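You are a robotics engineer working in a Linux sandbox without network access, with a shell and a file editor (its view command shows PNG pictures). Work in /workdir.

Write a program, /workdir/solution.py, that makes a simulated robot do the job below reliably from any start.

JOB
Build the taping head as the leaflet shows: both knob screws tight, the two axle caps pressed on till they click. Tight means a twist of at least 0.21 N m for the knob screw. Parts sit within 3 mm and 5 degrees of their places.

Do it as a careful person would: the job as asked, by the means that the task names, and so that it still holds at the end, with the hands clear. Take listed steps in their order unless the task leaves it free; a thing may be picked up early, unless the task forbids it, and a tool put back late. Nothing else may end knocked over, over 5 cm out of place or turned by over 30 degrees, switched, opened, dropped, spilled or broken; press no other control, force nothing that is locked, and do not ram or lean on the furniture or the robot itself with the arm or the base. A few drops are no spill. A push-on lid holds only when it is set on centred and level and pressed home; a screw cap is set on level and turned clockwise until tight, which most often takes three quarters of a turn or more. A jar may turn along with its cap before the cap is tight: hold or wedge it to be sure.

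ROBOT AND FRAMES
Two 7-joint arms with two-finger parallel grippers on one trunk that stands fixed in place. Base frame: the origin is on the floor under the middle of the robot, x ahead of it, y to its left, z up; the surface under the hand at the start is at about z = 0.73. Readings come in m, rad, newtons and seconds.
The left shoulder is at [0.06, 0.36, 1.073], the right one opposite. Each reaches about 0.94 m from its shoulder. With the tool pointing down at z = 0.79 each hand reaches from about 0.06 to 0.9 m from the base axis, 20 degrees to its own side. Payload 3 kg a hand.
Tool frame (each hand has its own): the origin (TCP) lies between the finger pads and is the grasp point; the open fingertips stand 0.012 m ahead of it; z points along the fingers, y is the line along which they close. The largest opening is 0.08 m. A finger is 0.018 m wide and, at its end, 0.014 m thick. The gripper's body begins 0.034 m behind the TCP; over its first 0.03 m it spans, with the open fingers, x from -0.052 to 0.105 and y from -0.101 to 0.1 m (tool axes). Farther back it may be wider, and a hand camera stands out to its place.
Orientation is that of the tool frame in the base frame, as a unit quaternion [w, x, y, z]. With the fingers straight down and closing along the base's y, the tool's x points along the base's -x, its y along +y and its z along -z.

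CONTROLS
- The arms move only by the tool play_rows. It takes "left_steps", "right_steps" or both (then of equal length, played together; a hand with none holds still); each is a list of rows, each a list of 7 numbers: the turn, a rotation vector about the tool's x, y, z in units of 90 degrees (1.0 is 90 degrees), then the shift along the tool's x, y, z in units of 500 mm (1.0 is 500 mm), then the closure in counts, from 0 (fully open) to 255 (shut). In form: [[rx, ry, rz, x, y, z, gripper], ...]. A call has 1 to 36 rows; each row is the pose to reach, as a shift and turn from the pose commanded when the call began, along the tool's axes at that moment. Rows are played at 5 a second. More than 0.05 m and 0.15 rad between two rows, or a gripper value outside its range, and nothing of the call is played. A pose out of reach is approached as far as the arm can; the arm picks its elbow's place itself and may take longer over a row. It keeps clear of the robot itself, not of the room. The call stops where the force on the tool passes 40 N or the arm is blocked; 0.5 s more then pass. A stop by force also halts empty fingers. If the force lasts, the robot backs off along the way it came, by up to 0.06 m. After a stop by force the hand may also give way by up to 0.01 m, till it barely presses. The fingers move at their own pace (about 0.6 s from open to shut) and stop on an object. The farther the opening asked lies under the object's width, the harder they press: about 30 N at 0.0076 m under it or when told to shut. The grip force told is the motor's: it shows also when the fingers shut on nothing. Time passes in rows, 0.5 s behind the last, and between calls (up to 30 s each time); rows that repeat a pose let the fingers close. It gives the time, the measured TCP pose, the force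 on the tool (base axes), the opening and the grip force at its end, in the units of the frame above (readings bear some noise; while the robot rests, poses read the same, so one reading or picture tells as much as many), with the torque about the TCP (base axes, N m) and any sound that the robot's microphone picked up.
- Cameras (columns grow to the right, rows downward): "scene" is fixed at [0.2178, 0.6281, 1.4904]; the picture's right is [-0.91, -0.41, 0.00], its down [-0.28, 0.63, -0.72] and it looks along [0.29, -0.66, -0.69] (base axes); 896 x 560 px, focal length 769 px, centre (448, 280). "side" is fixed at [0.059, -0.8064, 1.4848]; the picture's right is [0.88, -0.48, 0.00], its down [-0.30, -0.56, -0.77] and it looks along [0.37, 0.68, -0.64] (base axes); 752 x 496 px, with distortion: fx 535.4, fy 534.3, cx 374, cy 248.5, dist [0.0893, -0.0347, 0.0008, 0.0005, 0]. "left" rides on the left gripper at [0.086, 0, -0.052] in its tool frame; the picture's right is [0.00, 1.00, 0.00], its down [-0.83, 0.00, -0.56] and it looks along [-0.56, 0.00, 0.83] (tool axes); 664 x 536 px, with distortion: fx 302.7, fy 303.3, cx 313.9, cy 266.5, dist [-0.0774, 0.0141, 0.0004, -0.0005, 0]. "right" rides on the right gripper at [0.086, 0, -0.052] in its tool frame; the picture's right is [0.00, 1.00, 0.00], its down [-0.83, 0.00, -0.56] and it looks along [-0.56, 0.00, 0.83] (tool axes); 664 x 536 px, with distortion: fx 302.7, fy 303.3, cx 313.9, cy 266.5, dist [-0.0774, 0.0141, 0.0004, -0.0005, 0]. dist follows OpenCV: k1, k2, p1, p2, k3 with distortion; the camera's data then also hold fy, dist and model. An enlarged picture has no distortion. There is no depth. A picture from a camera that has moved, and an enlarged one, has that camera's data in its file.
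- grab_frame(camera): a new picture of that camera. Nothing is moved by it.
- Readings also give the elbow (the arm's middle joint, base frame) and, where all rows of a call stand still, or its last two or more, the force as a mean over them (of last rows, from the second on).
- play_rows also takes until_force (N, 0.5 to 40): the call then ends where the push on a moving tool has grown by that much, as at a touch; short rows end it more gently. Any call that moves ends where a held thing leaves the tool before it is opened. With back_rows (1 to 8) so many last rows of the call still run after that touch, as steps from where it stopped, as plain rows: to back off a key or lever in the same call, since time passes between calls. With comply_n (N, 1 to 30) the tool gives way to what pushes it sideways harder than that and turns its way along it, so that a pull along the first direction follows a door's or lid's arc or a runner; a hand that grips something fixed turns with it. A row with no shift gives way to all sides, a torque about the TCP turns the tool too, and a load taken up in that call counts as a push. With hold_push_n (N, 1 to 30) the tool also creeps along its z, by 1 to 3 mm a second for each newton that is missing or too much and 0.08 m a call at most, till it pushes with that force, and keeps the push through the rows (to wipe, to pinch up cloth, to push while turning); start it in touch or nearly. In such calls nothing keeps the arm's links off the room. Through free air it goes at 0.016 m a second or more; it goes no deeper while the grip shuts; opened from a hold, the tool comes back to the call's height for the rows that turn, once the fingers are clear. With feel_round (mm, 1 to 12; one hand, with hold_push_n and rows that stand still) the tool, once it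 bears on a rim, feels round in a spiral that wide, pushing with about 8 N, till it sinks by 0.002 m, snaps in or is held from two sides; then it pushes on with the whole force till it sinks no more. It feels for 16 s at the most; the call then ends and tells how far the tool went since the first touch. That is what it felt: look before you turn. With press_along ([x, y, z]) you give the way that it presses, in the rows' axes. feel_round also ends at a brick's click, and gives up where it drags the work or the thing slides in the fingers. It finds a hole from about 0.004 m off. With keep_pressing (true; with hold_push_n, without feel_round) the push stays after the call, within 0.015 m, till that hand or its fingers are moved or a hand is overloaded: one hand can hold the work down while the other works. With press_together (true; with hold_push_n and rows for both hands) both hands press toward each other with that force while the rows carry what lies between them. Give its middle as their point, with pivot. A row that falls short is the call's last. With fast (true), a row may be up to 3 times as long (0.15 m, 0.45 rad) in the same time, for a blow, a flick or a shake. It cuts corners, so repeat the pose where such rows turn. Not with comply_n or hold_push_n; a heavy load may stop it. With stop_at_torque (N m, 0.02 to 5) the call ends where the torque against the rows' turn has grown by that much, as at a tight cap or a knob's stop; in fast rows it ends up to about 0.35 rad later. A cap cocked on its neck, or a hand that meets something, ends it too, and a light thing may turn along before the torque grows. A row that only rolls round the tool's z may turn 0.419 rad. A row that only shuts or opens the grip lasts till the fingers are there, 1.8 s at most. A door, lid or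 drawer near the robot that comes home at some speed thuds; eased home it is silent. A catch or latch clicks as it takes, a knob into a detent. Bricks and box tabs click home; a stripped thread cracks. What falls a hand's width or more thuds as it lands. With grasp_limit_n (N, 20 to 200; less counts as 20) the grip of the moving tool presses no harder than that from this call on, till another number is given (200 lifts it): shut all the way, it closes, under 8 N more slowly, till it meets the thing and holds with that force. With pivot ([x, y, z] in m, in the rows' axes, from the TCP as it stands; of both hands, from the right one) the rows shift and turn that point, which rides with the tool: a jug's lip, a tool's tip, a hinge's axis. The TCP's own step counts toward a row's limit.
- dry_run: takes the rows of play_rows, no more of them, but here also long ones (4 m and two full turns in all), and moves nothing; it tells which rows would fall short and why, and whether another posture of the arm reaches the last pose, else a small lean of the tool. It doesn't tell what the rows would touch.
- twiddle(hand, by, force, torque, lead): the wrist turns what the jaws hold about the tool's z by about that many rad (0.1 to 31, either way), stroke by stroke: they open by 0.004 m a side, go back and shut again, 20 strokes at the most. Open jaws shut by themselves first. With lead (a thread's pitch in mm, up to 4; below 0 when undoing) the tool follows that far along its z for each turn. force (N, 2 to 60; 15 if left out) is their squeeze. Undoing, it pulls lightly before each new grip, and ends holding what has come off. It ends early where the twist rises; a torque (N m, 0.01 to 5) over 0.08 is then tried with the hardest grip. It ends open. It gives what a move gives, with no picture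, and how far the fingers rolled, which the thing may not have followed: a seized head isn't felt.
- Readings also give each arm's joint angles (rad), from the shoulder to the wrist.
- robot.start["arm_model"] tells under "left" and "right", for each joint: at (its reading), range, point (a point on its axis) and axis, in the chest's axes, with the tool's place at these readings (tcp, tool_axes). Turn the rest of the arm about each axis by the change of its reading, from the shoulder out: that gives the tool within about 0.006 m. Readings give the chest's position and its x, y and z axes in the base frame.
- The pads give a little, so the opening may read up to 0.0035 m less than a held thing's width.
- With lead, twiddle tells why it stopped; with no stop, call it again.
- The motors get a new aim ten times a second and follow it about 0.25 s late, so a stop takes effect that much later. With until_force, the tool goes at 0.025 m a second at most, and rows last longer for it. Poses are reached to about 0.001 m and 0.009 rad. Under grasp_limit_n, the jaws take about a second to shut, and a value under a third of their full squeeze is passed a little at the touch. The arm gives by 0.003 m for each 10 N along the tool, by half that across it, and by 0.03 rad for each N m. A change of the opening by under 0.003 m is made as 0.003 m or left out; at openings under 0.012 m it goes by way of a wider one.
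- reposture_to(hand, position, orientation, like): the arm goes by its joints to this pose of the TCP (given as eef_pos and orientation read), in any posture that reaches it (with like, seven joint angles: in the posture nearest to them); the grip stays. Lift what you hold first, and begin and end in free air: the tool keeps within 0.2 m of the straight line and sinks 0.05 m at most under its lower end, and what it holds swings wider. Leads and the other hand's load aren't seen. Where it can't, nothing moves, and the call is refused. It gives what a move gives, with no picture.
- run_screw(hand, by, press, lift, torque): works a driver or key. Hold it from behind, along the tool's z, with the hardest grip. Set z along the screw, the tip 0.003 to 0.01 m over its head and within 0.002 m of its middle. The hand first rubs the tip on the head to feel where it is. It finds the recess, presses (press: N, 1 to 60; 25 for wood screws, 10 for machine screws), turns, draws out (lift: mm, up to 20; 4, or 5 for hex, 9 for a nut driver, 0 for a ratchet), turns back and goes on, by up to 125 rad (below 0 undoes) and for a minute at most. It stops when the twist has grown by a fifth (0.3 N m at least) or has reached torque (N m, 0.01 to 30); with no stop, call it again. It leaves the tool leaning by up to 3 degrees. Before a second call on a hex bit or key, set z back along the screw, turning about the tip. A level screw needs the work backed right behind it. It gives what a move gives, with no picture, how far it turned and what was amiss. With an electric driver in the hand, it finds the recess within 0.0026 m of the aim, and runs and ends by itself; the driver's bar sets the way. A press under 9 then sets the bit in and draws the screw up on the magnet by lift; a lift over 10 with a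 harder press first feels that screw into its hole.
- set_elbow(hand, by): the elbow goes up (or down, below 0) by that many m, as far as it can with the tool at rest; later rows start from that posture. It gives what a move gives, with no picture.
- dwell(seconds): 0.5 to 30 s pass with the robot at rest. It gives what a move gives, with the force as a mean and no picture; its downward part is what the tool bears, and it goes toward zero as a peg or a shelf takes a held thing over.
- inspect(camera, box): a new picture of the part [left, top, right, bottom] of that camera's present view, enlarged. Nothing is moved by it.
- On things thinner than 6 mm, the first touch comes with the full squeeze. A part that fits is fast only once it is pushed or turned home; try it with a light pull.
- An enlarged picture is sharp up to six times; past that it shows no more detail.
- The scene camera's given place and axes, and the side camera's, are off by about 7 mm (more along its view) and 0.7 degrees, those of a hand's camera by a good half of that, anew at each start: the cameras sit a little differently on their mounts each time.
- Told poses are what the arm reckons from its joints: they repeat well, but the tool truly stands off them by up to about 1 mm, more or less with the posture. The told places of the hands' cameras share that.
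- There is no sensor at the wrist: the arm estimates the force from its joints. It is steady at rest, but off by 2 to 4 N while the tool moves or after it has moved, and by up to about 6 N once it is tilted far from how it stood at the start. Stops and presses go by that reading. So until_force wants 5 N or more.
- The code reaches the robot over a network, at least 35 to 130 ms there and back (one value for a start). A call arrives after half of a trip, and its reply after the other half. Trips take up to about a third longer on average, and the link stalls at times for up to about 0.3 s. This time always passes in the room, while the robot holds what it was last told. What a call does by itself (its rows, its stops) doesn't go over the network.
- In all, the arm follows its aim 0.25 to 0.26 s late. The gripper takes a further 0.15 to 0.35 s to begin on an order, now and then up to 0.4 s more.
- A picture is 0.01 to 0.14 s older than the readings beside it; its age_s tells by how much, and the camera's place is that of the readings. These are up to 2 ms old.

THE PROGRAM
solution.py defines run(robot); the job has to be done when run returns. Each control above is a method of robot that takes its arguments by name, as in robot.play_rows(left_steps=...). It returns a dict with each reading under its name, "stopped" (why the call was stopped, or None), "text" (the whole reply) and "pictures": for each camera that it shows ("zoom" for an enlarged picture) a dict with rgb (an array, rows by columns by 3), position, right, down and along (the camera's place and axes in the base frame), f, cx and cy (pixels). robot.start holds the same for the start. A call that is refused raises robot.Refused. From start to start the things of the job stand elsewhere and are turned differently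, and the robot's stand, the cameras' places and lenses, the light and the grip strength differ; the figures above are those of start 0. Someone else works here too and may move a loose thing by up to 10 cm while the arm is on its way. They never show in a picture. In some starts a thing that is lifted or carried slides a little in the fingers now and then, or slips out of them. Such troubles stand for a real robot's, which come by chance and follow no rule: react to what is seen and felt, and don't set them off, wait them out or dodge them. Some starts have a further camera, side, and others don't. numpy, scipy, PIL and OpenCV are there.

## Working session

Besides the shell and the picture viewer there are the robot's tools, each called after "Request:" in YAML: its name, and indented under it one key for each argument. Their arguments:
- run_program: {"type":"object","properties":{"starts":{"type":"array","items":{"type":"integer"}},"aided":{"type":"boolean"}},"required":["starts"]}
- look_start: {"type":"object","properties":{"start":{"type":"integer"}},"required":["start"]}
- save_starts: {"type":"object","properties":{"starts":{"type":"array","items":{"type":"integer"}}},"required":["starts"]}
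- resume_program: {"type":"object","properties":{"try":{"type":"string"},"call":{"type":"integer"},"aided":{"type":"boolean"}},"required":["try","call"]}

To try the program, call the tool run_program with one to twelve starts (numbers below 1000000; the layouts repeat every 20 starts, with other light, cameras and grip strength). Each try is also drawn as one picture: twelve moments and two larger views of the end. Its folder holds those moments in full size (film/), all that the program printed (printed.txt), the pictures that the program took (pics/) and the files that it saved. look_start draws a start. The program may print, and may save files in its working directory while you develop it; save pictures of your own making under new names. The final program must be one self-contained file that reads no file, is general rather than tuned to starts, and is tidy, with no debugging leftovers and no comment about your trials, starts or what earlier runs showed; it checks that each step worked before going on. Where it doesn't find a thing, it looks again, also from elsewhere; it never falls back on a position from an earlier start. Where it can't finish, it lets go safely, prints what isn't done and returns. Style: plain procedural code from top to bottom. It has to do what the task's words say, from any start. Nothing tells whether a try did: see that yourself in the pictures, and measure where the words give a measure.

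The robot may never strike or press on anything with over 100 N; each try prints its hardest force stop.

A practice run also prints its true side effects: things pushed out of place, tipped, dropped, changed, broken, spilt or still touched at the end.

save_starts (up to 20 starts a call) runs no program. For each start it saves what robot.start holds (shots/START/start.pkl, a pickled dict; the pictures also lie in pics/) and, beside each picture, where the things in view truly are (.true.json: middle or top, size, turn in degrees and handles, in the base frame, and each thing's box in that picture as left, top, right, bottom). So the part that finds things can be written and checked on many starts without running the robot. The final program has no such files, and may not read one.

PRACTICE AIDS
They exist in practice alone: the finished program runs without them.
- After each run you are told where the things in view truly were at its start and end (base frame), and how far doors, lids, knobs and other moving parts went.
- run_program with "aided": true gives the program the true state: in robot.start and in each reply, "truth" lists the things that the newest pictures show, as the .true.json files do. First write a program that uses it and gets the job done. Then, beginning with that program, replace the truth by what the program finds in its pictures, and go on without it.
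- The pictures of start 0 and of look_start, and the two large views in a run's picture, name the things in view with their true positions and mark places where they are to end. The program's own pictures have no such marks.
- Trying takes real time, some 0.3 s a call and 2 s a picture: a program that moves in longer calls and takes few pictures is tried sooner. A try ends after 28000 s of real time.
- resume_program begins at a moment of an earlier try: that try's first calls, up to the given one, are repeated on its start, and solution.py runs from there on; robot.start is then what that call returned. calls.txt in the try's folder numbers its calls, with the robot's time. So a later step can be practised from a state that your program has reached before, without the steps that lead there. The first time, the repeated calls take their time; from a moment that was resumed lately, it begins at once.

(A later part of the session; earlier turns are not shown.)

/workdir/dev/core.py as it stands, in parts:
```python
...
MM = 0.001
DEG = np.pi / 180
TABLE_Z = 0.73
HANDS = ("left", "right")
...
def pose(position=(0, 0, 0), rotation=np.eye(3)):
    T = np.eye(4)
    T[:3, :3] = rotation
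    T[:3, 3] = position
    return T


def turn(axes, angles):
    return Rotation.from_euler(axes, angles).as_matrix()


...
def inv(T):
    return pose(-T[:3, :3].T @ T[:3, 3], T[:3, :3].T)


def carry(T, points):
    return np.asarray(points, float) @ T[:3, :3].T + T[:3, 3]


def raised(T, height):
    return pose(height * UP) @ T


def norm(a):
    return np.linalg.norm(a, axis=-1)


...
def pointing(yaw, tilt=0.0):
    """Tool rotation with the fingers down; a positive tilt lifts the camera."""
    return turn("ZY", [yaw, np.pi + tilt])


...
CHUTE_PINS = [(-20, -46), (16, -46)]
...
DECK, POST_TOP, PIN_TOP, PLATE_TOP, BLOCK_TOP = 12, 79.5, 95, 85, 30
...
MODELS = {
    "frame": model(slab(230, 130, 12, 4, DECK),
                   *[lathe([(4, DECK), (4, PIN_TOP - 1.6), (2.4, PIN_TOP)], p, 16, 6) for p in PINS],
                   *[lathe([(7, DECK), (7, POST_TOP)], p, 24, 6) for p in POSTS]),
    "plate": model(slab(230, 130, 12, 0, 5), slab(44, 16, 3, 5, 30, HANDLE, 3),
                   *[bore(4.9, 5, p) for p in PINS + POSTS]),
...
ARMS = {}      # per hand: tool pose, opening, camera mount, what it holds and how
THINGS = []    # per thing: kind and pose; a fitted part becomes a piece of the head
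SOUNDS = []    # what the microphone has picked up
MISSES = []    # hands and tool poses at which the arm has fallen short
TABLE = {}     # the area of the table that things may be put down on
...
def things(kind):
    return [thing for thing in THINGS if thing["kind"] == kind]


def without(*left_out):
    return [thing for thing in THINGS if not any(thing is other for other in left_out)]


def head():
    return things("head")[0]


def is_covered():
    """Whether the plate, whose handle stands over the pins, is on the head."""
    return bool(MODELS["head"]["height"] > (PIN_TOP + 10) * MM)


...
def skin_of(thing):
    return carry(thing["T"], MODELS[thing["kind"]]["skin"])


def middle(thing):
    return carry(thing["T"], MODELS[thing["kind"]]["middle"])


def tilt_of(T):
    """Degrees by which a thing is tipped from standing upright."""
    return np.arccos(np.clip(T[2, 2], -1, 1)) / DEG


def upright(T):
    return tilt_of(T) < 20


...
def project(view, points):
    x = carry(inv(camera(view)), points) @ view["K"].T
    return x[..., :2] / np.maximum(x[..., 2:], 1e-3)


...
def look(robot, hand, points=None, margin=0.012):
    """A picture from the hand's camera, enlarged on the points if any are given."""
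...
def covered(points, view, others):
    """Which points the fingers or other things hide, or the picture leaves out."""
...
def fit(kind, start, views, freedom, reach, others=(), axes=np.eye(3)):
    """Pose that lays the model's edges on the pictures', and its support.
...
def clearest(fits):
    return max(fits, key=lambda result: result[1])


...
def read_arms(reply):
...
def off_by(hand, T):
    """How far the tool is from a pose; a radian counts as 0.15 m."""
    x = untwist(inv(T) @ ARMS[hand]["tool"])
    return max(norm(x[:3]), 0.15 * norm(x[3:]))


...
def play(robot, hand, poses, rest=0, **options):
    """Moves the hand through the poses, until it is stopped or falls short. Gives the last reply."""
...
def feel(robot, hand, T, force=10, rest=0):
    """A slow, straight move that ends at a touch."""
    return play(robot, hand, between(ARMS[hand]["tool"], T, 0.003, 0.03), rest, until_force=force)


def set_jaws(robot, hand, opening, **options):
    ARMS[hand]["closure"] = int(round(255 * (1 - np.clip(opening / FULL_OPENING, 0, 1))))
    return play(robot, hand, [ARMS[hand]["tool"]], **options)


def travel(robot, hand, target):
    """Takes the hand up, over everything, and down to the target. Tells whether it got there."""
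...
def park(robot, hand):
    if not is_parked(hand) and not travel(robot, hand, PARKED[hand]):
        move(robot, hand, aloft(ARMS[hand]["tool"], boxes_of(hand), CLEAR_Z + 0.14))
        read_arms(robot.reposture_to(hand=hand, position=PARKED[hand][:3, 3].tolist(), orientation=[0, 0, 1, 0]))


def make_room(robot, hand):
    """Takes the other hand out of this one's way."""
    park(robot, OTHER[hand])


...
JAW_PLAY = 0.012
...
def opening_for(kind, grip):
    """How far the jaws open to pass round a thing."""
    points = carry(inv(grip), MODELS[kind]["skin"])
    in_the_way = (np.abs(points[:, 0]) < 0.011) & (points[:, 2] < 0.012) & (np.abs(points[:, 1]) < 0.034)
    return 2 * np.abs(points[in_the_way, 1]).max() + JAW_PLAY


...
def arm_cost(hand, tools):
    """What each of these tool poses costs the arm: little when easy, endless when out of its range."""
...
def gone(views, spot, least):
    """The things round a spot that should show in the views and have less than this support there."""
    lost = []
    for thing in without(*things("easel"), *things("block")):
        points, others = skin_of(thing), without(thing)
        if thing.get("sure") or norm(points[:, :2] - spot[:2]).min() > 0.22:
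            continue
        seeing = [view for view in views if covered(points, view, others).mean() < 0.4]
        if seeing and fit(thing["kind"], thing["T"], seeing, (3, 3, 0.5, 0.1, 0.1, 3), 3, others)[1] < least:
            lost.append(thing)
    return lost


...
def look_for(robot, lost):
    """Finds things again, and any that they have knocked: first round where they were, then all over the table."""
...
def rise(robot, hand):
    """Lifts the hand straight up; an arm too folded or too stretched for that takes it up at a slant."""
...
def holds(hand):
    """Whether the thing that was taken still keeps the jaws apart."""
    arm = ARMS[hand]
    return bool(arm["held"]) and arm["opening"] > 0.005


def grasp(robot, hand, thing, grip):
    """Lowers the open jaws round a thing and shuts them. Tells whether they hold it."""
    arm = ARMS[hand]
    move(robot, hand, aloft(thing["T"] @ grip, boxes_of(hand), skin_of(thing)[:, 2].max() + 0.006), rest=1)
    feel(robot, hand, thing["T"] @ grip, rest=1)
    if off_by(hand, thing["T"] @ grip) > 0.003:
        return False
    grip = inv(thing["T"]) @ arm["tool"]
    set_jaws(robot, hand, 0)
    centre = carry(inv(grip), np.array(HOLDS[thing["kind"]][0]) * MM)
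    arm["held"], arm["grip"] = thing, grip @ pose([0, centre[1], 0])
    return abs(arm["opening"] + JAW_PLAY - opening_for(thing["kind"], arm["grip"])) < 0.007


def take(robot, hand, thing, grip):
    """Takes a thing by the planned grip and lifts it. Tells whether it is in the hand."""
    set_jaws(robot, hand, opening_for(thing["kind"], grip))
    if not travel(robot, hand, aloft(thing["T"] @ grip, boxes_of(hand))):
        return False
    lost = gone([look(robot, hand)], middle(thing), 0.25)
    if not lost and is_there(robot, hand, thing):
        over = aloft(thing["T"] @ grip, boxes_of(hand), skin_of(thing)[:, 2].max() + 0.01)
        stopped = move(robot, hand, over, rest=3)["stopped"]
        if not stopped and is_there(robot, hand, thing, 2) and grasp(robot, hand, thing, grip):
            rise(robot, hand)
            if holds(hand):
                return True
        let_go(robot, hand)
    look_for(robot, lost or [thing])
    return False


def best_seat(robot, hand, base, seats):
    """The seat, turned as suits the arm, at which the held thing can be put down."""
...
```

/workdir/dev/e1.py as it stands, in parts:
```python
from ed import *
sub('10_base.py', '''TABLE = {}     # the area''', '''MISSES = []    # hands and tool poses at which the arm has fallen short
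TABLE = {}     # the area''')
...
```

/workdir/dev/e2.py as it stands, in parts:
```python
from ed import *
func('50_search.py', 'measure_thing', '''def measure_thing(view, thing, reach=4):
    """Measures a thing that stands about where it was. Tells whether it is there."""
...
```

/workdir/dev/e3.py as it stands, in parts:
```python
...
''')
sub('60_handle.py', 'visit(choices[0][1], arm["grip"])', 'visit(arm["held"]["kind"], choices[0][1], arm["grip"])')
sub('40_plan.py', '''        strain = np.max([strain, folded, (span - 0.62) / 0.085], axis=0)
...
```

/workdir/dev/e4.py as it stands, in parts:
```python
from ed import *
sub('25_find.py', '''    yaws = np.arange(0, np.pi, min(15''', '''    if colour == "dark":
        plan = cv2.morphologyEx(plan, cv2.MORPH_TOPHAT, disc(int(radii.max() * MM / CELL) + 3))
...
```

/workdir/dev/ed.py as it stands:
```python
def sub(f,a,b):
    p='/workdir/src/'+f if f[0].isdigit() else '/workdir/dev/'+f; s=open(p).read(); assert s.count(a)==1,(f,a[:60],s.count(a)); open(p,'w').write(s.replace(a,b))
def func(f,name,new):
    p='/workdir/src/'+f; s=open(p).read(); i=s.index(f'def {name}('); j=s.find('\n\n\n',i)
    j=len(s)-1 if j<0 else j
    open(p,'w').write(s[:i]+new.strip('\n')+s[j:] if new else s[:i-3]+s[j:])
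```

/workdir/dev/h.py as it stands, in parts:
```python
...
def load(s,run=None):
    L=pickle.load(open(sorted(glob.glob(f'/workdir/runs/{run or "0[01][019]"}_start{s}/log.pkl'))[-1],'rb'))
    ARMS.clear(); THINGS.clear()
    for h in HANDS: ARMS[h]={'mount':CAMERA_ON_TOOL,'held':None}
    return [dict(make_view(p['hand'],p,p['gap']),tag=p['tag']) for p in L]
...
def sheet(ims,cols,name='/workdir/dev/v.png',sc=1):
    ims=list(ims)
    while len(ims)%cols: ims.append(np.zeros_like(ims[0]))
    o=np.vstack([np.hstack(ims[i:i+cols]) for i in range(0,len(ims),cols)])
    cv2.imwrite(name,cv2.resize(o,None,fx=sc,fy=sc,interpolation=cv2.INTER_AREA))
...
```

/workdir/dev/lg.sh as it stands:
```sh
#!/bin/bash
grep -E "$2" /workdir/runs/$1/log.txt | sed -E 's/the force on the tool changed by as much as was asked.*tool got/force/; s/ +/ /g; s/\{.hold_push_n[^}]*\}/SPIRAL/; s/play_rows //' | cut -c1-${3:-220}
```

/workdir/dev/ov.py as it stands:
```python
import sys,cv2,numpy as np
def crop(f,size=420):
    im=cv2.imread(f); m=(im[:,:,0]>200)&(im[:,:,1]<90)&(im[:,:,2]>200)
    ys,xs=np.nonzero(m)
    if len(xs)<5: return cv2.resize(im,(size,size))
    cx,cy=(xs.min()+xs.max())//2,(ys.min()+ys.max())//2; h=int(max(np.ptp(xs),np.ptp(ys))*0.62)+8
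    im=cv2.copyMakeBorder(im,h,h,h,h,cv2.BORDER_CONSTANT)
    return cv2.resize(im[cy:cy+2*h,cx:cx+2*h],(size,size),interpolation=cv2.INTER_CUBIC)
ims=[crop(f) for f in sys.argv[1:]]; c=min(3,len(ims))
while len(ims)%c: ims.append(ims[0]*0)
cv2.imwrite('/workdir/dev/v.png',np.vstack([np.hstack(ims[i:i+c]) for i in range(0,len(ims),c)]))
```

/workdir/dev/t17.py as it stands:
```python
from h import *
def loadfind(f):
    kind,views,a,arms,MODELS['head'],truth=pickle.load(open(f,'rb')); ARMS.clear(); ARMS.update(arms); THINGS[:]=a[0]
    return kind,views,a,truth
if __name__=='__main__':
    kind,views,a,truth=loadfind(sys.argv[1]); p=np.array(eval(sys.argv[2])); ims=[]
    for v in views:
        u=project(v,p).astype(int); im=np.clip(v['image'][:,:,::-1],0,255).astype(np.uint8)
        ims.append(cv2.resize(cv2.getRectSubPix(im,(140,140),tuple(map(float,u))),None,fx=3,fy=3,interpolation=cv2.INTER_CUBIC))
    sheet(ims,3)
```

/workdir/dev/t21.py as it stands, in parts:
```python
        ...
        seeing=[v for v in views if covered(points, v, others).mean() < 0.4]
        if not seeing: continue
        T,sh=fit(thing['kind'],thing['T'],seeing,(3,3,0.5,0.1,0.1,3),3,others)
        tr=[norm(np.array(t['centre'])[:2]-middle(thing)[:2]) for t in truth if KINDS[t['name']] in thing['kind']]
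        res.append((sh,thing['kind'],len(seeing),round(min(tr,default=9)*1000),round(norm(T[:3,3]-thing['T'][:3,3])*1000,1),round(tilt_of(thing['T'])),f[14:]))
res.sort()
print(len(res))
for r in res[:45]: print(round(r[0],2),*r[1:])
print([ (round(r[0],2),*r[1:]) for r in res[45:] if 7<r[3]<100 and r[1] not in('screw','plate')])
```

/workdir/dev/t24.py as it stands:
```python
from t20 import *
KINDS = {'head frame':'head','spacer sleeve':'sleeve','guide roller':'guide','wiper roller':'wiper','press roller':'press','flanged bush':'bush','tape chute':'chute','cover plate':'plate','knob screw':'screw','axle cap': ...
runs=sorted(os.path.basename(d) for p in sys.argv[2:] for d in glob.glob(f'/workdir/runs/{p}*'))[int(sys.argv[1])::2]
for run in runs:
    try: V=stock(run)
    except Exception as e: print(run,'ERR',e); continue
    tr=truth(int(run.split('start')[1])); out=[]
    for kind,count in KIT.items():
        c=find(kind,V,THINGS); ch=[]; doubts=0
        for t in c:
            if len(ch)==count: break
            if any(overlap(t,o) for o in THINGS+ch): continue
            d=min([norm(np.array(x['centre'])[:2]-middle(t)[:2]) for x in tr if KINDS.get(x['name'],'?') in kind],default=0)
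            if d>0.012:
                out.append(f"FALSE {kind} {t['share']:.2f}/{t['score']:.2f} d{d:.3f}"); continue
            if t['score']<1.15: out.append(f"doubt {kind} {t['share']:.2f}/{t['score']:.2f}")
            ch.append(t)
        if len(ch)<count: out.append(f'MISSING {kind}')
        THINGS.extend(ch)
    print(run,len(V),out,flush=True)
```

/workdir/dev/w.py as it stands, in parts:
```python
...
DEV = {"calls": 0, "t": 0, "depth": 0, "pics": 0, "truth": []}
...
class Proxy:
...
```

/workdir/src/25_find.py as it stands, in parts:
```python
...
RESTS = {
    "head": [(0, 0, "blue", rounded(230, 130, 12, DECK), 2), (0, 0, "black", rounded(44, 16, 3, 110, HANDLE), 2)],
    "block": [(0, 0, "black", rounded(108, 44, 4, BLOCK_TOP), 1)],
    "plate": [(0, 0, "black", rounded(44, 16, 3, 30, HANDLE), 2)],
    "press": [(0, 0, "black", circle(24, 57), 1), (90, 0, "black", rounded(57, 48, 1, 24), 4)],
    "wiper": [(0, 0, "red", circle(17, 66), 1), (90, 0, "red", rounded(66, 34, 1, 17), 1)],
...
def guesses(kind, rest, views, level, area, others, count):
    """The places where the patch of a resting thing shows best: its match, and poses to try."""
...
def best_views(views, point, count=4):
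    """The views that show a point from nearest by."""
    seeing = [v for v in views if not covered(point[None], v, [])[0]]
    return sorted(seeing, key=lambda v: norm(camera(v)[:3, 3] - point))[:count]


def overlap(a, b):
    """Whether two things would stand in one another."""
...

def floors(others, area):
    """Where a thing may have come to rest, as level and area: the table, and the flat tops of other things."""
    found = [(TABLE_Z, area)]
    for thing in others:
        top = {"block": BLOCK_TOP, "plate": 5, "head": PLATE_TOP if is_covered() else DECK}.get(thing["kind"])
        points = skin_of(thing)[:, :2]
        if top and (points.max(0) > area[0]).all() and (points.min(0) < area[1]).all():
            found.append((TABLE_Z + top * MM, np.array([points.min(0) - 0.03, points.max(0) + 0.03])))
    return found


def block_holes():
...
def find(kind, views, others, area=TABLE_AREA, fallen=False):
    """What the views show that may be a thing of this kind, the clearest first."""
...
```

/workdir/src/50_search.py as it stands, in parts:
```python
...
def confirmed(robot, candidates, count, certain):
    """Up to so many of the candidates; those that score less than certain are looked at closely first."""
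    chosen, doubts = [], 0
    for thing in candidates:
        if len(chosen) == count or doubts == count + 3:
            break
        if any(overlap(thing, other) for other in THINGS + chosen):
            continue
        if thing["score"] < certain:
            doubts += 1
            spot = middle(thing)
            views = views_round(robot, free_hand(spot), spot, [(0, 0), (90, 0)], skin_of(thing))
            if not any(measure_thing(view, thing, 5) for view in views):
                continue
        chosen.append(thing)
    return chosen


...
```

```bash
cd /workdir; N=26 python dev/sum.py 023_start103 023_start109 | cut -c1-200
```

```text
##### 023_start103 [360 574s] end | Stopped: the lower flanged bush could not be fitted. / Not fitted: lower flanged bush, press roller, upper flanged bush, guide roller, guide roller, guide roller, w
   | [66 106s] > take right screw@[ 0.744 -0.118 0.74 ] [-0.0055 0. 0.0295]y-6t65.5
   | [81 130s] fit grip screw share 0.64 n152 d[0.3 0.7 0.5] r[-0.2 -6.7 0.4] TRUE d[ 0.4 0.6 -0.2] tilt 64 vs 58.6
   | [83 132s] fit grip screw share 0.60 n152 d[-0.1 -0.3 -0.2] r[ 0.1 -0.1 -0.1] TRUE d[0.6 0.4 0. ] tilt 71 vs 65.6
  0 lower bush | [104 164s] play_rows {} | heard: thud | F [1.2, 1.1, 1.1] M [0.08, 0.2, -0.14] gap 0.035 z 0.8847
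  0 lower bush | [104 164s] FORCED DROP lower bush
  0 lower bush | [106 166s] > look_for (lower bush@[0.669 0.003 0.874])
  0 lower bush | [115 179s] find lower bush ['[0.572 0.05 0.741] 0.82/1.53 t118', '[0.576 0.05 0.753] 0.47/1.06 t118', '[0.57 0.053 0.739] 0.40/0.98 t180', '[0.568 0.052 0.739] 0.33/0.95 t0', '[0.571 
  0 lower bush | [137 214s] fit grip guide share 0.98 n119 d[ 4.6 -0.1 13.6] r[ 0.1 -3.9 0. ] TRUE d[-1.3 0.7 0.3] tilt 4 vs 4.0
  0 lower bush | [181 277s] < grasp = False cpu0.0
  0 lower bush | [183 281s] > look_for (lower bush@[0.572 0.051 0.741])
  0 lower bush | [193 299s] find lower bush ['[0.572 0.051 0.741] 0.76/1.50 t118', '[0.569 0.052 0.753] 0.48/1.09 t118', '[0.574 0.053 0.739] 0.43/1.08 t0', '[0.571 0.054 0.751] 0.43/1.05 t0', '[0.57 
  0 lower bush | [196 306s] < take = False cpu3.6
  0 lower bush | [208 321s] < grasp = False cpu0.0
  0 lower bush | [210 326s] > look_for (lower bush@[0.572 0.051 0.741])
  0 lower bush | [220 343s] find lower bush ['[0.572 0.051 0.741] 0.77/1.51 t118', '[0.57 0.052 0.753] 0.49/1.09 t118', '[0.574 0.053 0.739] 0.44/1.09 t0', '[0.571 0.054 0.751] 0.46/1.07 t0', '[0.571 
  0 lower bush | [223 351s] < take = False cpu3.4
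  0 lower bush | [235 365s] < grasp = False cpu0.0
  0 lower bush | [237 369s] > look_for (lower bush@[0.572 0.051 0.741])
  0 lower bush | [247 386s] find lower bush ['[0.572 0.052 0.741] 0.81/1.57 t118', '[0.569 0.053 0.753] 0.47/1.12 t118', '[0.571 0.056 0.739] 0.44/1.07 t180', '[0.571 0.054 0.739] 0.38/1.03 t0', '[0.5
  0 lower bush | [250 394s] < take = False cpu3.3
  0 lower bush | [262 408s] < grasp = False cpu0.0
  0 lower bush | [264 413s] > look_for (lower bush@[0.571 0.053 0.742])
  0 lower bush | [274 430s] find lower bush ['[0.572 0.054 0.741] 0.80/1.54 t118', '[0.571 0.058 0.739] 0.46/1.09 t180', '[0.572 0.054 0.753] 0.44/1.07 t118', '[0.574 0.056 0.739] 0.40/1.04 t0', '[0.5
  0 lower bush | [277 437s] < take = False cpu3.3
  0 lower bush | [289 452s] < grasp = False cpu0.0
  0 lower bush | [291 456s] > look_for (lower bush@[0.572 0.054 0.742])
  ... 36
##### 023_start109 [211 322s] end | Stopped: the press roller was not found again. / Not fitted: press roller, upper flanged bush, guide roller, guide roller, guide roller, wiper roller, tape chute, s
  1 press | [105 156s] FORCED DROP press
  1 press | [107 158s] > look_for (press@[ 0.529 -0.003 0.896])
  1 press | [116 171s] find press ['[0.511 0.064 0.754] 0.82/1.32 t90']
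  1 press | [143 207s] find press ['[0.511 0.064 0.754] 0.78/1.25 t90', '[1.08 0.323 0.754] 0.56/0.84 t90', '[1.081 0.254 0.754] 0.52/0.81 t90', '[1.082 0.421 0.754] 0.41/0.74 t90', '[1.032 0.391 0.75
  1 press | [148 222s] fit measure_thing press share 0.32 n115 d[ 3.5 -5.1 0. ] r[-0. 0. -7.7]
  1 press | [148 222s] MULTI 0.33 d[ 7.5 -5.4 -0. ]
  1 press | [151 227s] fit measure_thing press share 0.28 n155 d[0.8 2.1 0.1] r[ 0. -0. -0.8]
  1 press | [151 227s] MULTI 0.28 d[1.4 2.9 0. ]
  1 press | [154 232s] fit measure_thing press share 0.20 n143 d[ 1.3 -1.7 0. ] r[ 0. -0. -0.1]
  1 press | [154 232s] MULTI 0.27 d[ 1.3 -7. 0. ]
  1 press | [157 236s] fit measure_thing press share 0.26 n121 d[1.4 3.9 0.1] r[ 0. -0. 0.1]
  1 press | [157 236s] MULTI 0.26 d[1.4 3.9 0.1]
  1 press | [160 241s] fit measure_thing press share 0.15 n148 d[-0.3 -3.6 -0. ] r[ 0. 0. -1.2]
  1 press | [160 241s] MULTI 0.38 d[ 2.4 -6.8 -0.1]
  1 press | [163 245s] fit measure_thing press share 0.24 n147 d[1. 5.1 0.1] r[0. 0. 1.]
  1 press | [163 245s] MULTI 0.28 d[ 0.5 5.8 -0. ]
  1 press | [166 250s] fit measure_thing press share 0.19 n167 d[4.7 0.7 0. ] r[-0. 0. 0.7]
  1 press | [166 250s] MULTI 0.20 d[ 4.9 0.8 -0.1]
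  1 press | [169 255s] fit measure_thing press share 0.16 n175 d[ 4. -0.2 0.1] r[-0. -0. 0.1]
  1 press | [169 255s] MULTI 0.20 d[1.3 6.1 0. ]
  1 press | [195 285s] find press ['[0.511 0.064 0.754] 0.78/1.20 t90', '[1.08 0.322 0.754] 0.51/0.79 t90', '[1.08 0.42 0.754] 0.45/0.73 t90']
  1 press | [200 303s] fit measure_thing press share 0.31 n114 d[ 4.7 -3.3 0.1] r[-0. 0. -6.5]
  1 press | [200 303s] MULTI 0.32 d[ 1.6 -3.1 0.1]
  1 press | [203 308s] fit measure_thing press share 0.27 n153 d[1.8 2.7 0.1] r[-0. -0. -0.1]
  1 press | [203 308s] MULTI 0.27 d[ 2.1 4. -0. ]
  1 press | [206 313s] fit measure_thing press share 0.28 n145 d[ 2.1 -5.3 -0. ] r[-0. 0. -1.3]
  ... 29
```

```bash
cd /workdir/dev && cat > t25.py <<'E'
from t17 import *
ims=[]
for run,p in [('103',[0.575,0.056,0.741]),('104',[0.587,-0.049,0.759]),('105',[0.515,-0.01,0.82]),('106',[0.376,0.081,0.745]),('107',[0.417,0.027,0.843]),('109',[0.513,0.064,0.754])]:
    fs=sorted(glob.glob(f'/workdir/runs/023_start{run}/find*.pkl'),key=lambda f:int(f.split('find')[1][:-4]))
    kind,views,a,truth=loadfind(fs[-1]); p=np.array(p)
    for v in views[:2]:
        u=project(v,p).astype(int); im=np.clip(v['image'][:,:,::-1],0,255).astype(np.uint8)
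        ims.append(cv2.resize(cv2.getRectSubPix(im,(170,170),tuple(map(float,u))),None,fx=2,fy=2,interpolation=cv2.INTER_CUBIC))
sheet(ims,4)
E
python t25.py
```

```text
(no output)
```

View /workdir/dev/v.png

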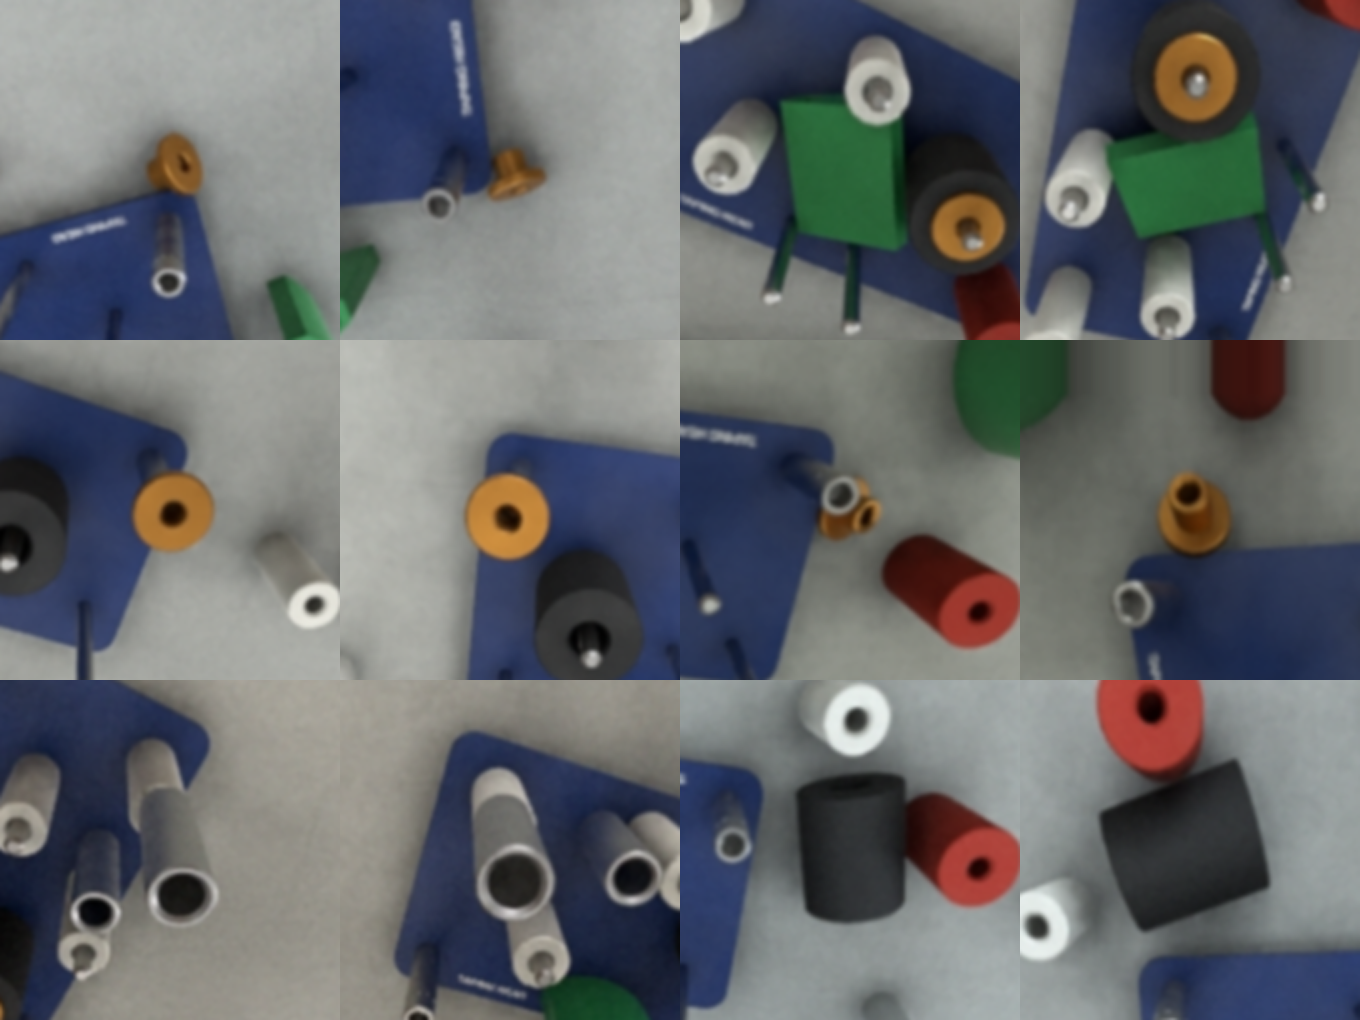

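```bash
cd /workdir && dev/lg.sh 023_start103 "^\[(1[6-8][0-9]|19[6-9]|20[0-9]) " 200 | grep -v "find\|truly" | head -40; cd dev; python - <<'E'
from t17 import *
kind,views,a,truth=loadfind('/workdir/runs/023_start109/find116.pkl')
for th in things('wiper')+things('guide'):
    print(th['kind'],middle(th),[round(covered(skin_of(th),v,without(th)).mean(),2) for v in views],fit(th['kind'],th['T'],views,(3,3,0.5,0.1,0.1,3),3,without(th))[1])
E
```

```text
[161 247s] fit grip wiper share 0.93 n107 d[ 0.1 0.1 -0.2] r[-0.1 0.1 -0. ] TRUE d[0.1 0.5 0.8] tilt 0 vs 0.2
[162 249s] < line_up = [0.6625 0.3864 0.73 ]y-40t0.0 cpu0.2
[162 249s] residual [-0.1 0.5 10.1]
[163 250s] {'until_force': 10} | | F [1.1, -0.7, 1.4] M [0.15, 0.23, -0.12] gap 0.0333 z 0.787
[163 250s] lowered True [-0.3 -0.9 0.6]
[163 250s] < put = [0.6625 0.3864 0.73 ]y-40t0.0 cpu0.4
[163 250s] > leave left [0.6625 0.3864 0.73 ]y-40t0.0
[166 254s] fit measure_thing wiper share 0.99 n140 d[-0.6 -0.9 0.4] r[0. 0. 1.5]
[166 254s] < leave = None cpu0.1
[170 261s] < next_move = (lower bush@[0.572 0.05 0.741], right, [0.5681 0.0555 0.7495]y-213t20.0, ([0.5294 0.1225 0.7451]y-210t61.5, [0.5304 0.1264 0.7451]y-180t61.5, [0.5294 0.1304 0.7451]y-150t61.5,
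[170 261s] > take right lower bush@[0.572 0.05 0.741] [-0.0041 -0.001 -0.0013]y-195t44.9
[176 269s] fit measure_thing lower bush share 0.90 n133 d[0.2 0.8 0.1] r[-0. -0. 0.2]
[178 272s] fit measure_thing lower bush share 0.95 n91 d[-0.3 0.1 0.3] r[-0. -0. 0.]
[180 276s] {'until_force': 10} | | F [0.5, 0.3, -0.6] M [0.06, 0.04, 0.17] gap 0.0426 z 0.7502
[181 277s] < grasp = False cpu0.0
[183 281s] > look_for (lower bush@[0.572 0.051 0.741])
[196 306s] fit measure_thing lower bush share 0.95 n119 d[ 0.1 -0. 0.1] r[-0. -0. 0.4]
[196 306s] < confirmed = (lower bush@[0.572 0.051 0.741]) cpu0.1
[196 306s] < look_for = None cpu3.2
[196 306s] < take = False cpu3.6
[198 306s] < next_move = (lower bush@[0.572 0.051 0.741], right, [0.5686 0.0567 0.7494]y-207t20.0, ([0.5294 0.1225 0.7451]y-210t61.5, [0.5304 0.1264 0.7451]y-180t61.5, [0.5294 0.1304 0.7451]y-150t61.5
[198 306s] > take right lower bush@[0.572 0.051 0.741] [-0.0043 -0.0015 -0.001 ]y-205t48.7
[203 314s] fit measure_thing lower bush share 0.89 n123 d[-0.2 0. 0.1] r[-0. -0. 0.1]
[205 316s] fit measure_thing lower bush share 0.99 n72 d[ 0.3 -0. 0.2] r[-0. -0. -0.3]
[207 320s] {'until_force': 10} | | F [0.8, 0.6, 1.3] M [0.07, 0.03, 0.14] gap 0.0414 z 0.7496
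[208 321s] < grasp = False cpu0.0
wiper [0.499 0.099 0.763] [np.float64(0.0), np.float64(0.0), np.float64(0.0)] 0.8199513381995134
guide [0.511 0.187 0.763] [np.float64(0.0), np.float64(1.0), np.float64(0.0)] 0.823943661971831
guide [0.46  0.033 0.763] [np.float64(0.0), np.float64(0.0), np.float64(0.0)] 0.817966903073286
guide [0.328 0.174 0.763] [np.float64(0.73), np.float64(1.0), np.float64(0.66)] 0.7192982456140351
```

```bash
cd /workdir && grep -n "" runs/023_start103/calls.txt | sed -n 195,203p | cut -c1-260; python dev/ov.py runs/023_start103/o0176* runs/023_start103/o0178* runs/023_start103/o0205*
```

```text
195:195 306.5 s play_rows
196:196 306.6 s inspect
197:197 308.8 s dry_run
198:198 308.9 s dry_run
199:199 310.0 s play_rows
200:200 310.1 s dry_run
201:201 313.7 s play_rows
202:202 313.8 s grab_frame
203:203 314.0 s inspect
```

View /workdir/dev/v.png

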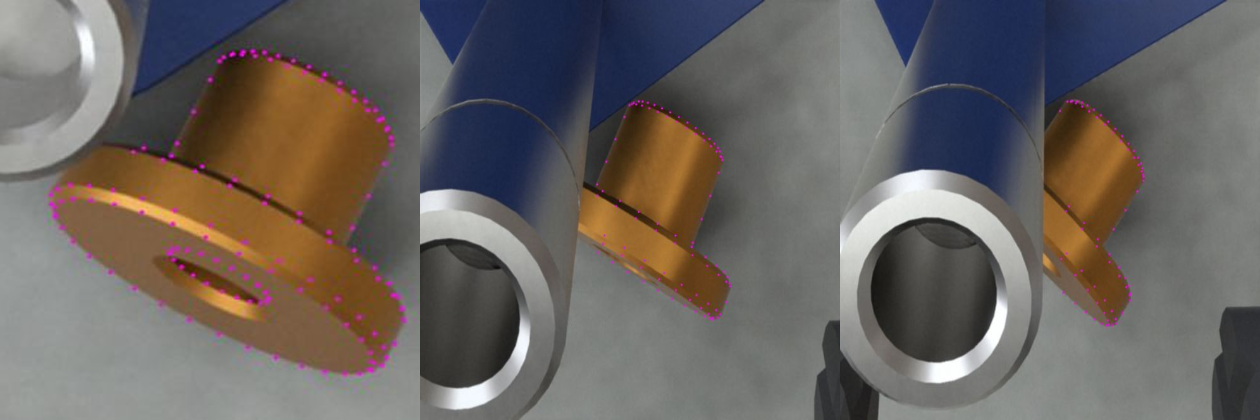

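```bash
cd /workdir/dev && cat build.py; python - <<'E'
from ed import *
sub('50_search.py','''        if seeing and fit(thing["kind"], thing["T"], seeing, (3, 3, 0.5, 0.1, 0.1, 3), 3, others)[1] < least:
            lost.append(thing)
''','''        if not seeing:
            continue
        T, share = fit(thing["kind"], thing["T"], seeing, (3, 3, 0.5, 0.1, 0.1, 3), 3, others)
        if share < least:
            lost.append(thing)
        elif share > 0.65 and norm((T - thing["T"])[:3, 3]) > 0.003:
            thing["T"] = T
''')
sub('50_search.py','"""The things round a spot that should show in the views and have less than this support there."""','"""The things round a spot that should show in the views and have less support; nudged ones are noted anew."""')
sub('60_handle.py','''    return abs(arm["opening"] + JAW_PLAY - opening_for(thing["kind"], arm["grip"])) < 0.007
''','''    excess = arm["opening"] + JAW_PLAY - opening_for(thing["kind"], arm["grip"])
    return holds(hand) and excess < 0.007 and (excess > -0.007 or not upright(thing["T"]))
''')
sub('60_handle.py','''    look_for(robot, lost or [thing])
    return False
''','''    look_for(robot, lost or [thing])
    if thing.get("sure"):
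        MISSES.append((hand, thing["T"] @ grip))
    return False
''')
sub('10_base.py','# hands and tool poses at which the arm has fallen short','# hands and tool poses at which the arm has fallen short or a grasp has failed')
E
for r in 108 110 101; do python -c "
import pickle;print(pickle.load(open('/workdir/runs/023_start$r/state99.pkl','rb'))[-1])"; tail -3 ../runs/023_start$r/calls.txt; done
cat > x1.py <<'E'
exec(open('/workdir/dev/w.py').read())
def run(robot):
    robot = Proxy(robot)
    a, t, tb, MODELS["head"], DEV["calls"] = pickle.load(open(f"/workdir/runs/{RUN}/state99.pkl", "rb"))
    ARMS.update(a); THINGS[:] = t; TABLE.update(tb); read_arms(robot.start)
    H = head()["T"]; pin, side = CHUTE_PINS[1], 1
    edge = H @ pose([0, side * 0.063, 0.002])
    plans = []
    for hand, yaw in itertools.product(HANDS, (90, -90)):
        tool = H @ pose(np.array([*pin, PIN_TOP - 2]) * MM, pointing(yaw * DEG))
        way = [edge @ pose(rotation=turn("x", -side * a * DEG)) @ inv(edge) @ tool for a in range(0, 51, 5)]
        plans.append((arm_cost(hand, np.array(way)).max(), hand, way))
    print([(round(p[0], 1), p[1]) for p in plans])
    _, hand, way = min(plans, key=lambda p: p[0])
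    make_room(robot, hand); set_jaws(robot, hand, 0.02)
    print(travel(robot, hand, raised(way[0], 0.03)))
    feel(robot, hand, way[0], rest=1); set_jaws(robot, hand, 0); print(ARMS[hand]["opening"])
    for T in way[1:]:
        r = play(robot, hand, [T], rest=2); look(robot, hand)
        print(r["stopped"], r[hand + "_wrist_force"], r[hand + "_moment"], round(off_by(hand, T), 4), [(x["name"][:5], x["centre"], x["tilt"]) for x in DEV["truth"] if x["name"] in ("head frame", "flanged bush")])
    robot.grab_frame(camera="scene")
    r = play(robot, hand, way[::-1], rest=2); print(r["stopped"], r[hand + "_wrist_force"])
    set_jaws(robot, hand, 0.02); rise(robot, hand); park(robot, hand)
E
python build.py; cat core.py > ../solution.py; (cat w.py; echo 'RUN="023_start108"'; tail -n +2 x1.py) >> ../solution.py
```

```text
import sys,glob
core=''.join(open(f).read() for f in sorted(glob.glob('/workdir/src/*.py')))
open('/workdir/dev/core.py','w').write(core)
extra=''.join('\n'+(open('/workdir/dev/'+f).read() if f.endswith('.py') else f+'\n') for f in sys.argv[1:])
open('/workdir/solution.py','w').write(core+extra)
196
196 287.4 s inspect
197 289.4 s dry_run
198 292.4 s play_rows
155
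155 224.9 s inspect
156 226.9 s dry_run
157 231.2 s play_rows
92
92 146.6 s inspect
93 159.2 s dry_run
94 164.2 s play_rows
```

Request:
resume_program:
  try: "023_start108"
  call: 196
  aided: true

```text
start 108: the program ran to its end; ended at 322 s after 31 calls; force stops 0; side effects: none; picture: runs/024_start108/film.png
truly, at the start (base frame, m): head frame middle [0.382, -0.18, 0.778], turned -87.0 degrees; spacer sleeve middle [0.467, 0.078, 0.764], turned -73.0 degrees; spacer sleeve middle [0.516, 0.025, 0.764], turned -171.0 degrees; guide roller middle [0.51, -0.26, 0.763], turned 22.0 degrees; guide roller middle [0.598, 0.15, 0.763], turned -156.0 degrees; guide roller middle [0.529, -0.159, 0.763], turned -42.0 degrees; wiper roller middle [0.32, 0.221, 0.763], turned 1.0 degrees; press roller middle [0.306, 0.037, 0.758], turned 2.0 degrees; flanged bush middle [0.435, 0.014, 0.739], turned 37.0 degrees; flanged bush middle [0.241, 0.115, 0.739], turned -81.0 degrees; tape chute middle [0.269, -0.037, 0.763], turned 79.0 degrees; cover plate middle [0.306, -0.54, 0.746], turned 94.0 degrees; knob screw middle [0.423, -0.471, 0.74], turned -13.0 degrees; knob screw middle [0.555, -0.474, 0.74], turned -76.0 degrees; axle cap middle [0.522, -0.405, 0.738], turned 39.0 degrees; axle cap middle [0.277, -0.219, 0.738], turned 115.0 degrees
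truly, at the end (base frame, m): head frame middle [0.384, -0.189, 0.778], turned -102.0 degrees; spacer sleeve middle [0.467, 0.078, 0.764], turned -73.0 degrees; spacer sleeve middle [0.516, 0.025, 0.764], turned -171.0 degrees; guide roller middle [0.51, -0.26, 0.763], turned 22.0 degrees; guide roller middle [0.598, 0.15, 0.763], turned -156.0 degrees; guide roller middle [0.529, -0.159, 0.763], turned -42.0 degrees; wiper roller middle [0.32, 0.221, 0.763], turned 1.0 degrees; press roller middle [0.386, -0.234, 0.777], turned -1.0 degrees; flanged bush middle [0.386, -0.234, 0.752], turned -89.0 degrees; flanged bush middle [0.511, -0.066, 0.741], turned 58.0 degrees; tape chute middle [0.269, -0.037, 0.763], turned 79.0 degrees; cover plate middle [0.306, -0.54, 0.746], turned 94.0 degrees; knob screw middle [0.423, -0.471, 0.74], turned -13.0 degrees; knob screw middle [0.555, -0.474, 0.74], turned -76.0 degrees; axle cap middle [0.522, -0.405, 0.738], turned 39.0 degrees; axle cap middle [0.594, -0.614, 0.738], turned 152.0 degrees
[(np.float64(4.6), 'left'), (np.float64(4.5), 'left'), (np.float64(2.9), 'right'), (np.float64(3.3), 'right')]
True
0.0078
None [-9.3, -0.4, 1.5] [0.15, -0.05, -0.16] 0.0027 [('head ', [0.385, -0.18, 0.781], 4), ('flang', [0.395, -0.224, 0.755], 4), ('flang', [0.36, -0.156, 0.757], 176)]
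None [-6.1, 0.7, -5.1] [0.05, -0.04, -0.14] 0.0009 [('head ', [0.391, -0.18, 0.787], 10), ('flang', [0.398, -0.224, 0.76], 10), ('flang', [0.364, -0.156, 0.765], 170)]
None [-2.9, -0.7, -9.6] [0.0, -0.03, -0.17] 0.0017 [('head ', [0.396, -0.18, 0.79], 15), ('flang', [0.401, -0.224, 0.763], 15), ('flang', [0.367, -0.156, 0.772], 165)]
None [-0.8, -1.0, -13.1] [0.01, -0.16, -0.18] 0.0011 [('head ', [0.399, -0.18, 0.794], 21), ('flang', [0.401, -0.224, 0.766], 21), ('flang', [0.518, -0.088, 0.741], 118)]
None [-1.1, -1.3, -14.9] [0.08, -0.22, -0.04] 0.0006 [('head ', [0.405, -0.18, 0.798], 27), ('flang', [0.404, -0.225, 0.771], 27), ('flang', [0.519, -0.08, 0.741], 118)]
None [-1.5, -1.0, -18.3] [-0.07, -0.08, -0.23] 0.0031 [('head ', [0.41, -0.182, 0.803], 33), ('flang', [0.405, -0.227, 0.778], 33), ('flang', [0.48, -0.094, 0.741], 118)]
None [-1.0, -0.2, -17.7] [-0.11, -0.3, -0.13] 0.0011 [('head ', [0.42, -0.181, 0.804], 35), ('flang', [0.413, -0.226, 0.778], 35), ('flang', [0.492, -0.103, 0.741], 118)]
None [-0.4, -0.4, -16.6] [-0.01, -0.29, -0.03] 0.0009 [('head ', [0.433, -0.184, 0.806], 33), ('flang', [0.425, -0.229, 0.782], 33), ('flang', [0.492, -0.103, 0.741], 118)]
None [-0.2, -2.4, -18.0] [-0.02, -0.3, -0.28] 0.0006 [('head ', [0.444, -0.183, 0.807], 35), ('flang', [0.436, -0.228, 0.783], 35), ('flang', [0.499, -0.103, 0.741], 118)]
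None [1.1, -2.9, -17.4] [0.05, -0.27, -0.36] 0.0006 [('head ', [0.457, -0.183, 0.808], 34), ('flang', [0.448, -0.229, 0.784], 34), ('flang', [0.52, -0.081, 0.741], 118)]
None [2.1, 4.6, -7.2]
```

```bash
cd /workdir/dev && python - <<'E'
from ed import *
func('25_find.py','overlap','')
func('25_find.py','floors','''def floors(others, area):
    """Where a thing may have come to rest, as level and area: the table, and the flat tops of other things."""
    tops = {"block": [BLOCK_TOP], "plate": [5], "head": [PLATE_TOP] if is_covered() else [DECK, POST_TOP]}
    found = [(TABLE_Z, area)]
    for thing in others:
        points = skin_of(thing)[:, :2]
        if (points.max(0) > area[0]).all() and (points.min(0) < area[1]).all():
            bounds = np.array([points.min(0) - 0.03, points.max(0) + 0.03])
            found += [(TABLE_Z + top * MM, bounds) for top in tops.get(thing["kind"], ())]
    return found
''')
sub('50_search.py','if any(overlap(thing, other) for other in THINGS + chosen):','if any(norm(middle(thing) - middle(other)) < 0.015 for other in without(*things("head")) + chosen):')
sub('t24.py','if any(overlap(t,o) for o in THINGS+ch): continue','if any(norm(middle(t)-middle(o))<0.015 for o in without(head())+ch): continue')
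E
python build.py; cat > t26.py <<'E'
from t17 import *
def loose(kind,views,others,area):
    patches=[]
    for rest,(level,ar) in itertools.product(RESTS[kind],floors(others,area)):
        patches+=guesses(kind,rest,views,level,ar,others,12 if level==TABLE_Z else 2)
    out=[]
    for match,starts in sorted(patches,key=lambda p:-p[0])[:8]:
        near=best_views(views,carry(starts[0],MODELS[kind]['middle']))
        T,share=clearest(fit(kind,s,near,(10,10,10,20,20,20),10,others) for s in starts)
        out.append(dict(kind=kind,T=T,share=share,score=share+match))
    return sorted(out,key=lambda t:-t['share'])
for run in ('104','105','106','107','109'):
    fs=sorted(glob.glob(f'/workdir/runs/023_start{run}/find*.pkl'),key=lambda f:int(f.split('find')[1][:-4]))
    kind,views,a,truth=loadfind(fs[-3]); t0=time.time()
    print(run,kind,[(t['centre'],t['tilt']) for t in truth if kind.split()[-1] in t['name']])
    print('  tight',[f"{middle(t).round(3)} t{tilt_of(t['T']):.0f}:{t['share']:.2f}/{t['score']:.2f}" for t in find(kind,views,*a)[:3]],round(time.time()-t0))
    print('  loose',[f"{middle(t).round(3)} t{tilt_of(t['T']):.0f}:{t['share']:.2f}/{t['score']:.2f}" for t in loose(kind,views,*a[:2])[:4]],round(time.time()-t0))
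E
python t26.py
```

```text
104 screw [([0.383, -0.165, 0.74], 65), ([0.673, -0.372, 0.74], 65)]
  tight ['[ 0.382 -0.165  0.74 ] t65:0.69/1.36', '[ 0.384 -0.164  0.744] t90:0.58/1.20', '[ 0.37  -0.178  0.748] t180:0.32/0.96'] 4
  loose ['[ 0.382 -0.165  0.741] t64:0.70/1.36', '[ 0.366 -0.18   0.74 ] t65:0.60/1.22', '[ 0.375 -0.175  0.754] t162:0.40/1.04', '[0.639 0.044 0.806] t47:0.35/0.72'] 8
105 upper bush [([0.552, -0.066, 0.752], 0), ([0.515, -0.01, 0.82], 180)]
  tight ['[ 0.514 -0.011  0.819] t0:0.68/1.57', '[ 0.516 -0.008  0.82 ] t62:0.31/0.89'] 2
  loose ['[ 0.514 -0.011  0.82 ] t3:0.80/1.69', '[ 0.513 -0.011  0.82 ] t9:0.78/1.35', '[ 0.514 -0.011  0.833] t177:0.42/1.01'] 4
106 upper bush [([0.418, -0.093, 0.752], 0), ([0.376, 0.081, 0.745], 29)]
  tight ['[0.375 0.082 0.741] t62:0.50/1.15', '[0.377 0.076 0.753] t62:0.48/1.14', '[0.377 0.08  0.751] t180:0.41/1.12'] 3
  loose ['[0.376 0.082 0.745] t152:0.74/1.46', '[0.376 0.076 0.733] t28:0.66/1.37', '[0.376 0.076 0.733] t28:0.62/1.17', '[0.379 0.076 0.746] t153:0.57/1.27'] 6
107 sleeve [([0.468, 0.006, 0.777], 0), ([0.417, 0.027, 0.843], 0)]
  tight ['[0.416 0.028 0.843] t0:0.77/1.33'] 1
  loose ['[0.416 0.028 0.843] t0:0.79/1.35', '[0.648 0.09  0.743] t92:0.54/0.94', '[ 0.621 -0.083  0.814] t113:0.45/0.74', '[ 0.62  -0.041  0.817] t92:0.32/0.70'] 2
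109 press [([0.513, 0.064, 0.754], 90)]
  tight ['[0.511 0.064 0.754] t90:0.82/1.32'] 2
  loose ['[0.511 0.064 0.755] t90:0.85/1.35', '[ 0.319 -0.013  0.782] t93:0.32/0.70', '[0.307 0.059 0.76 ] t87:0.27/0.59', '[ 0.545 -0.218  0.839] t21:0.26/0.78'] 3
```

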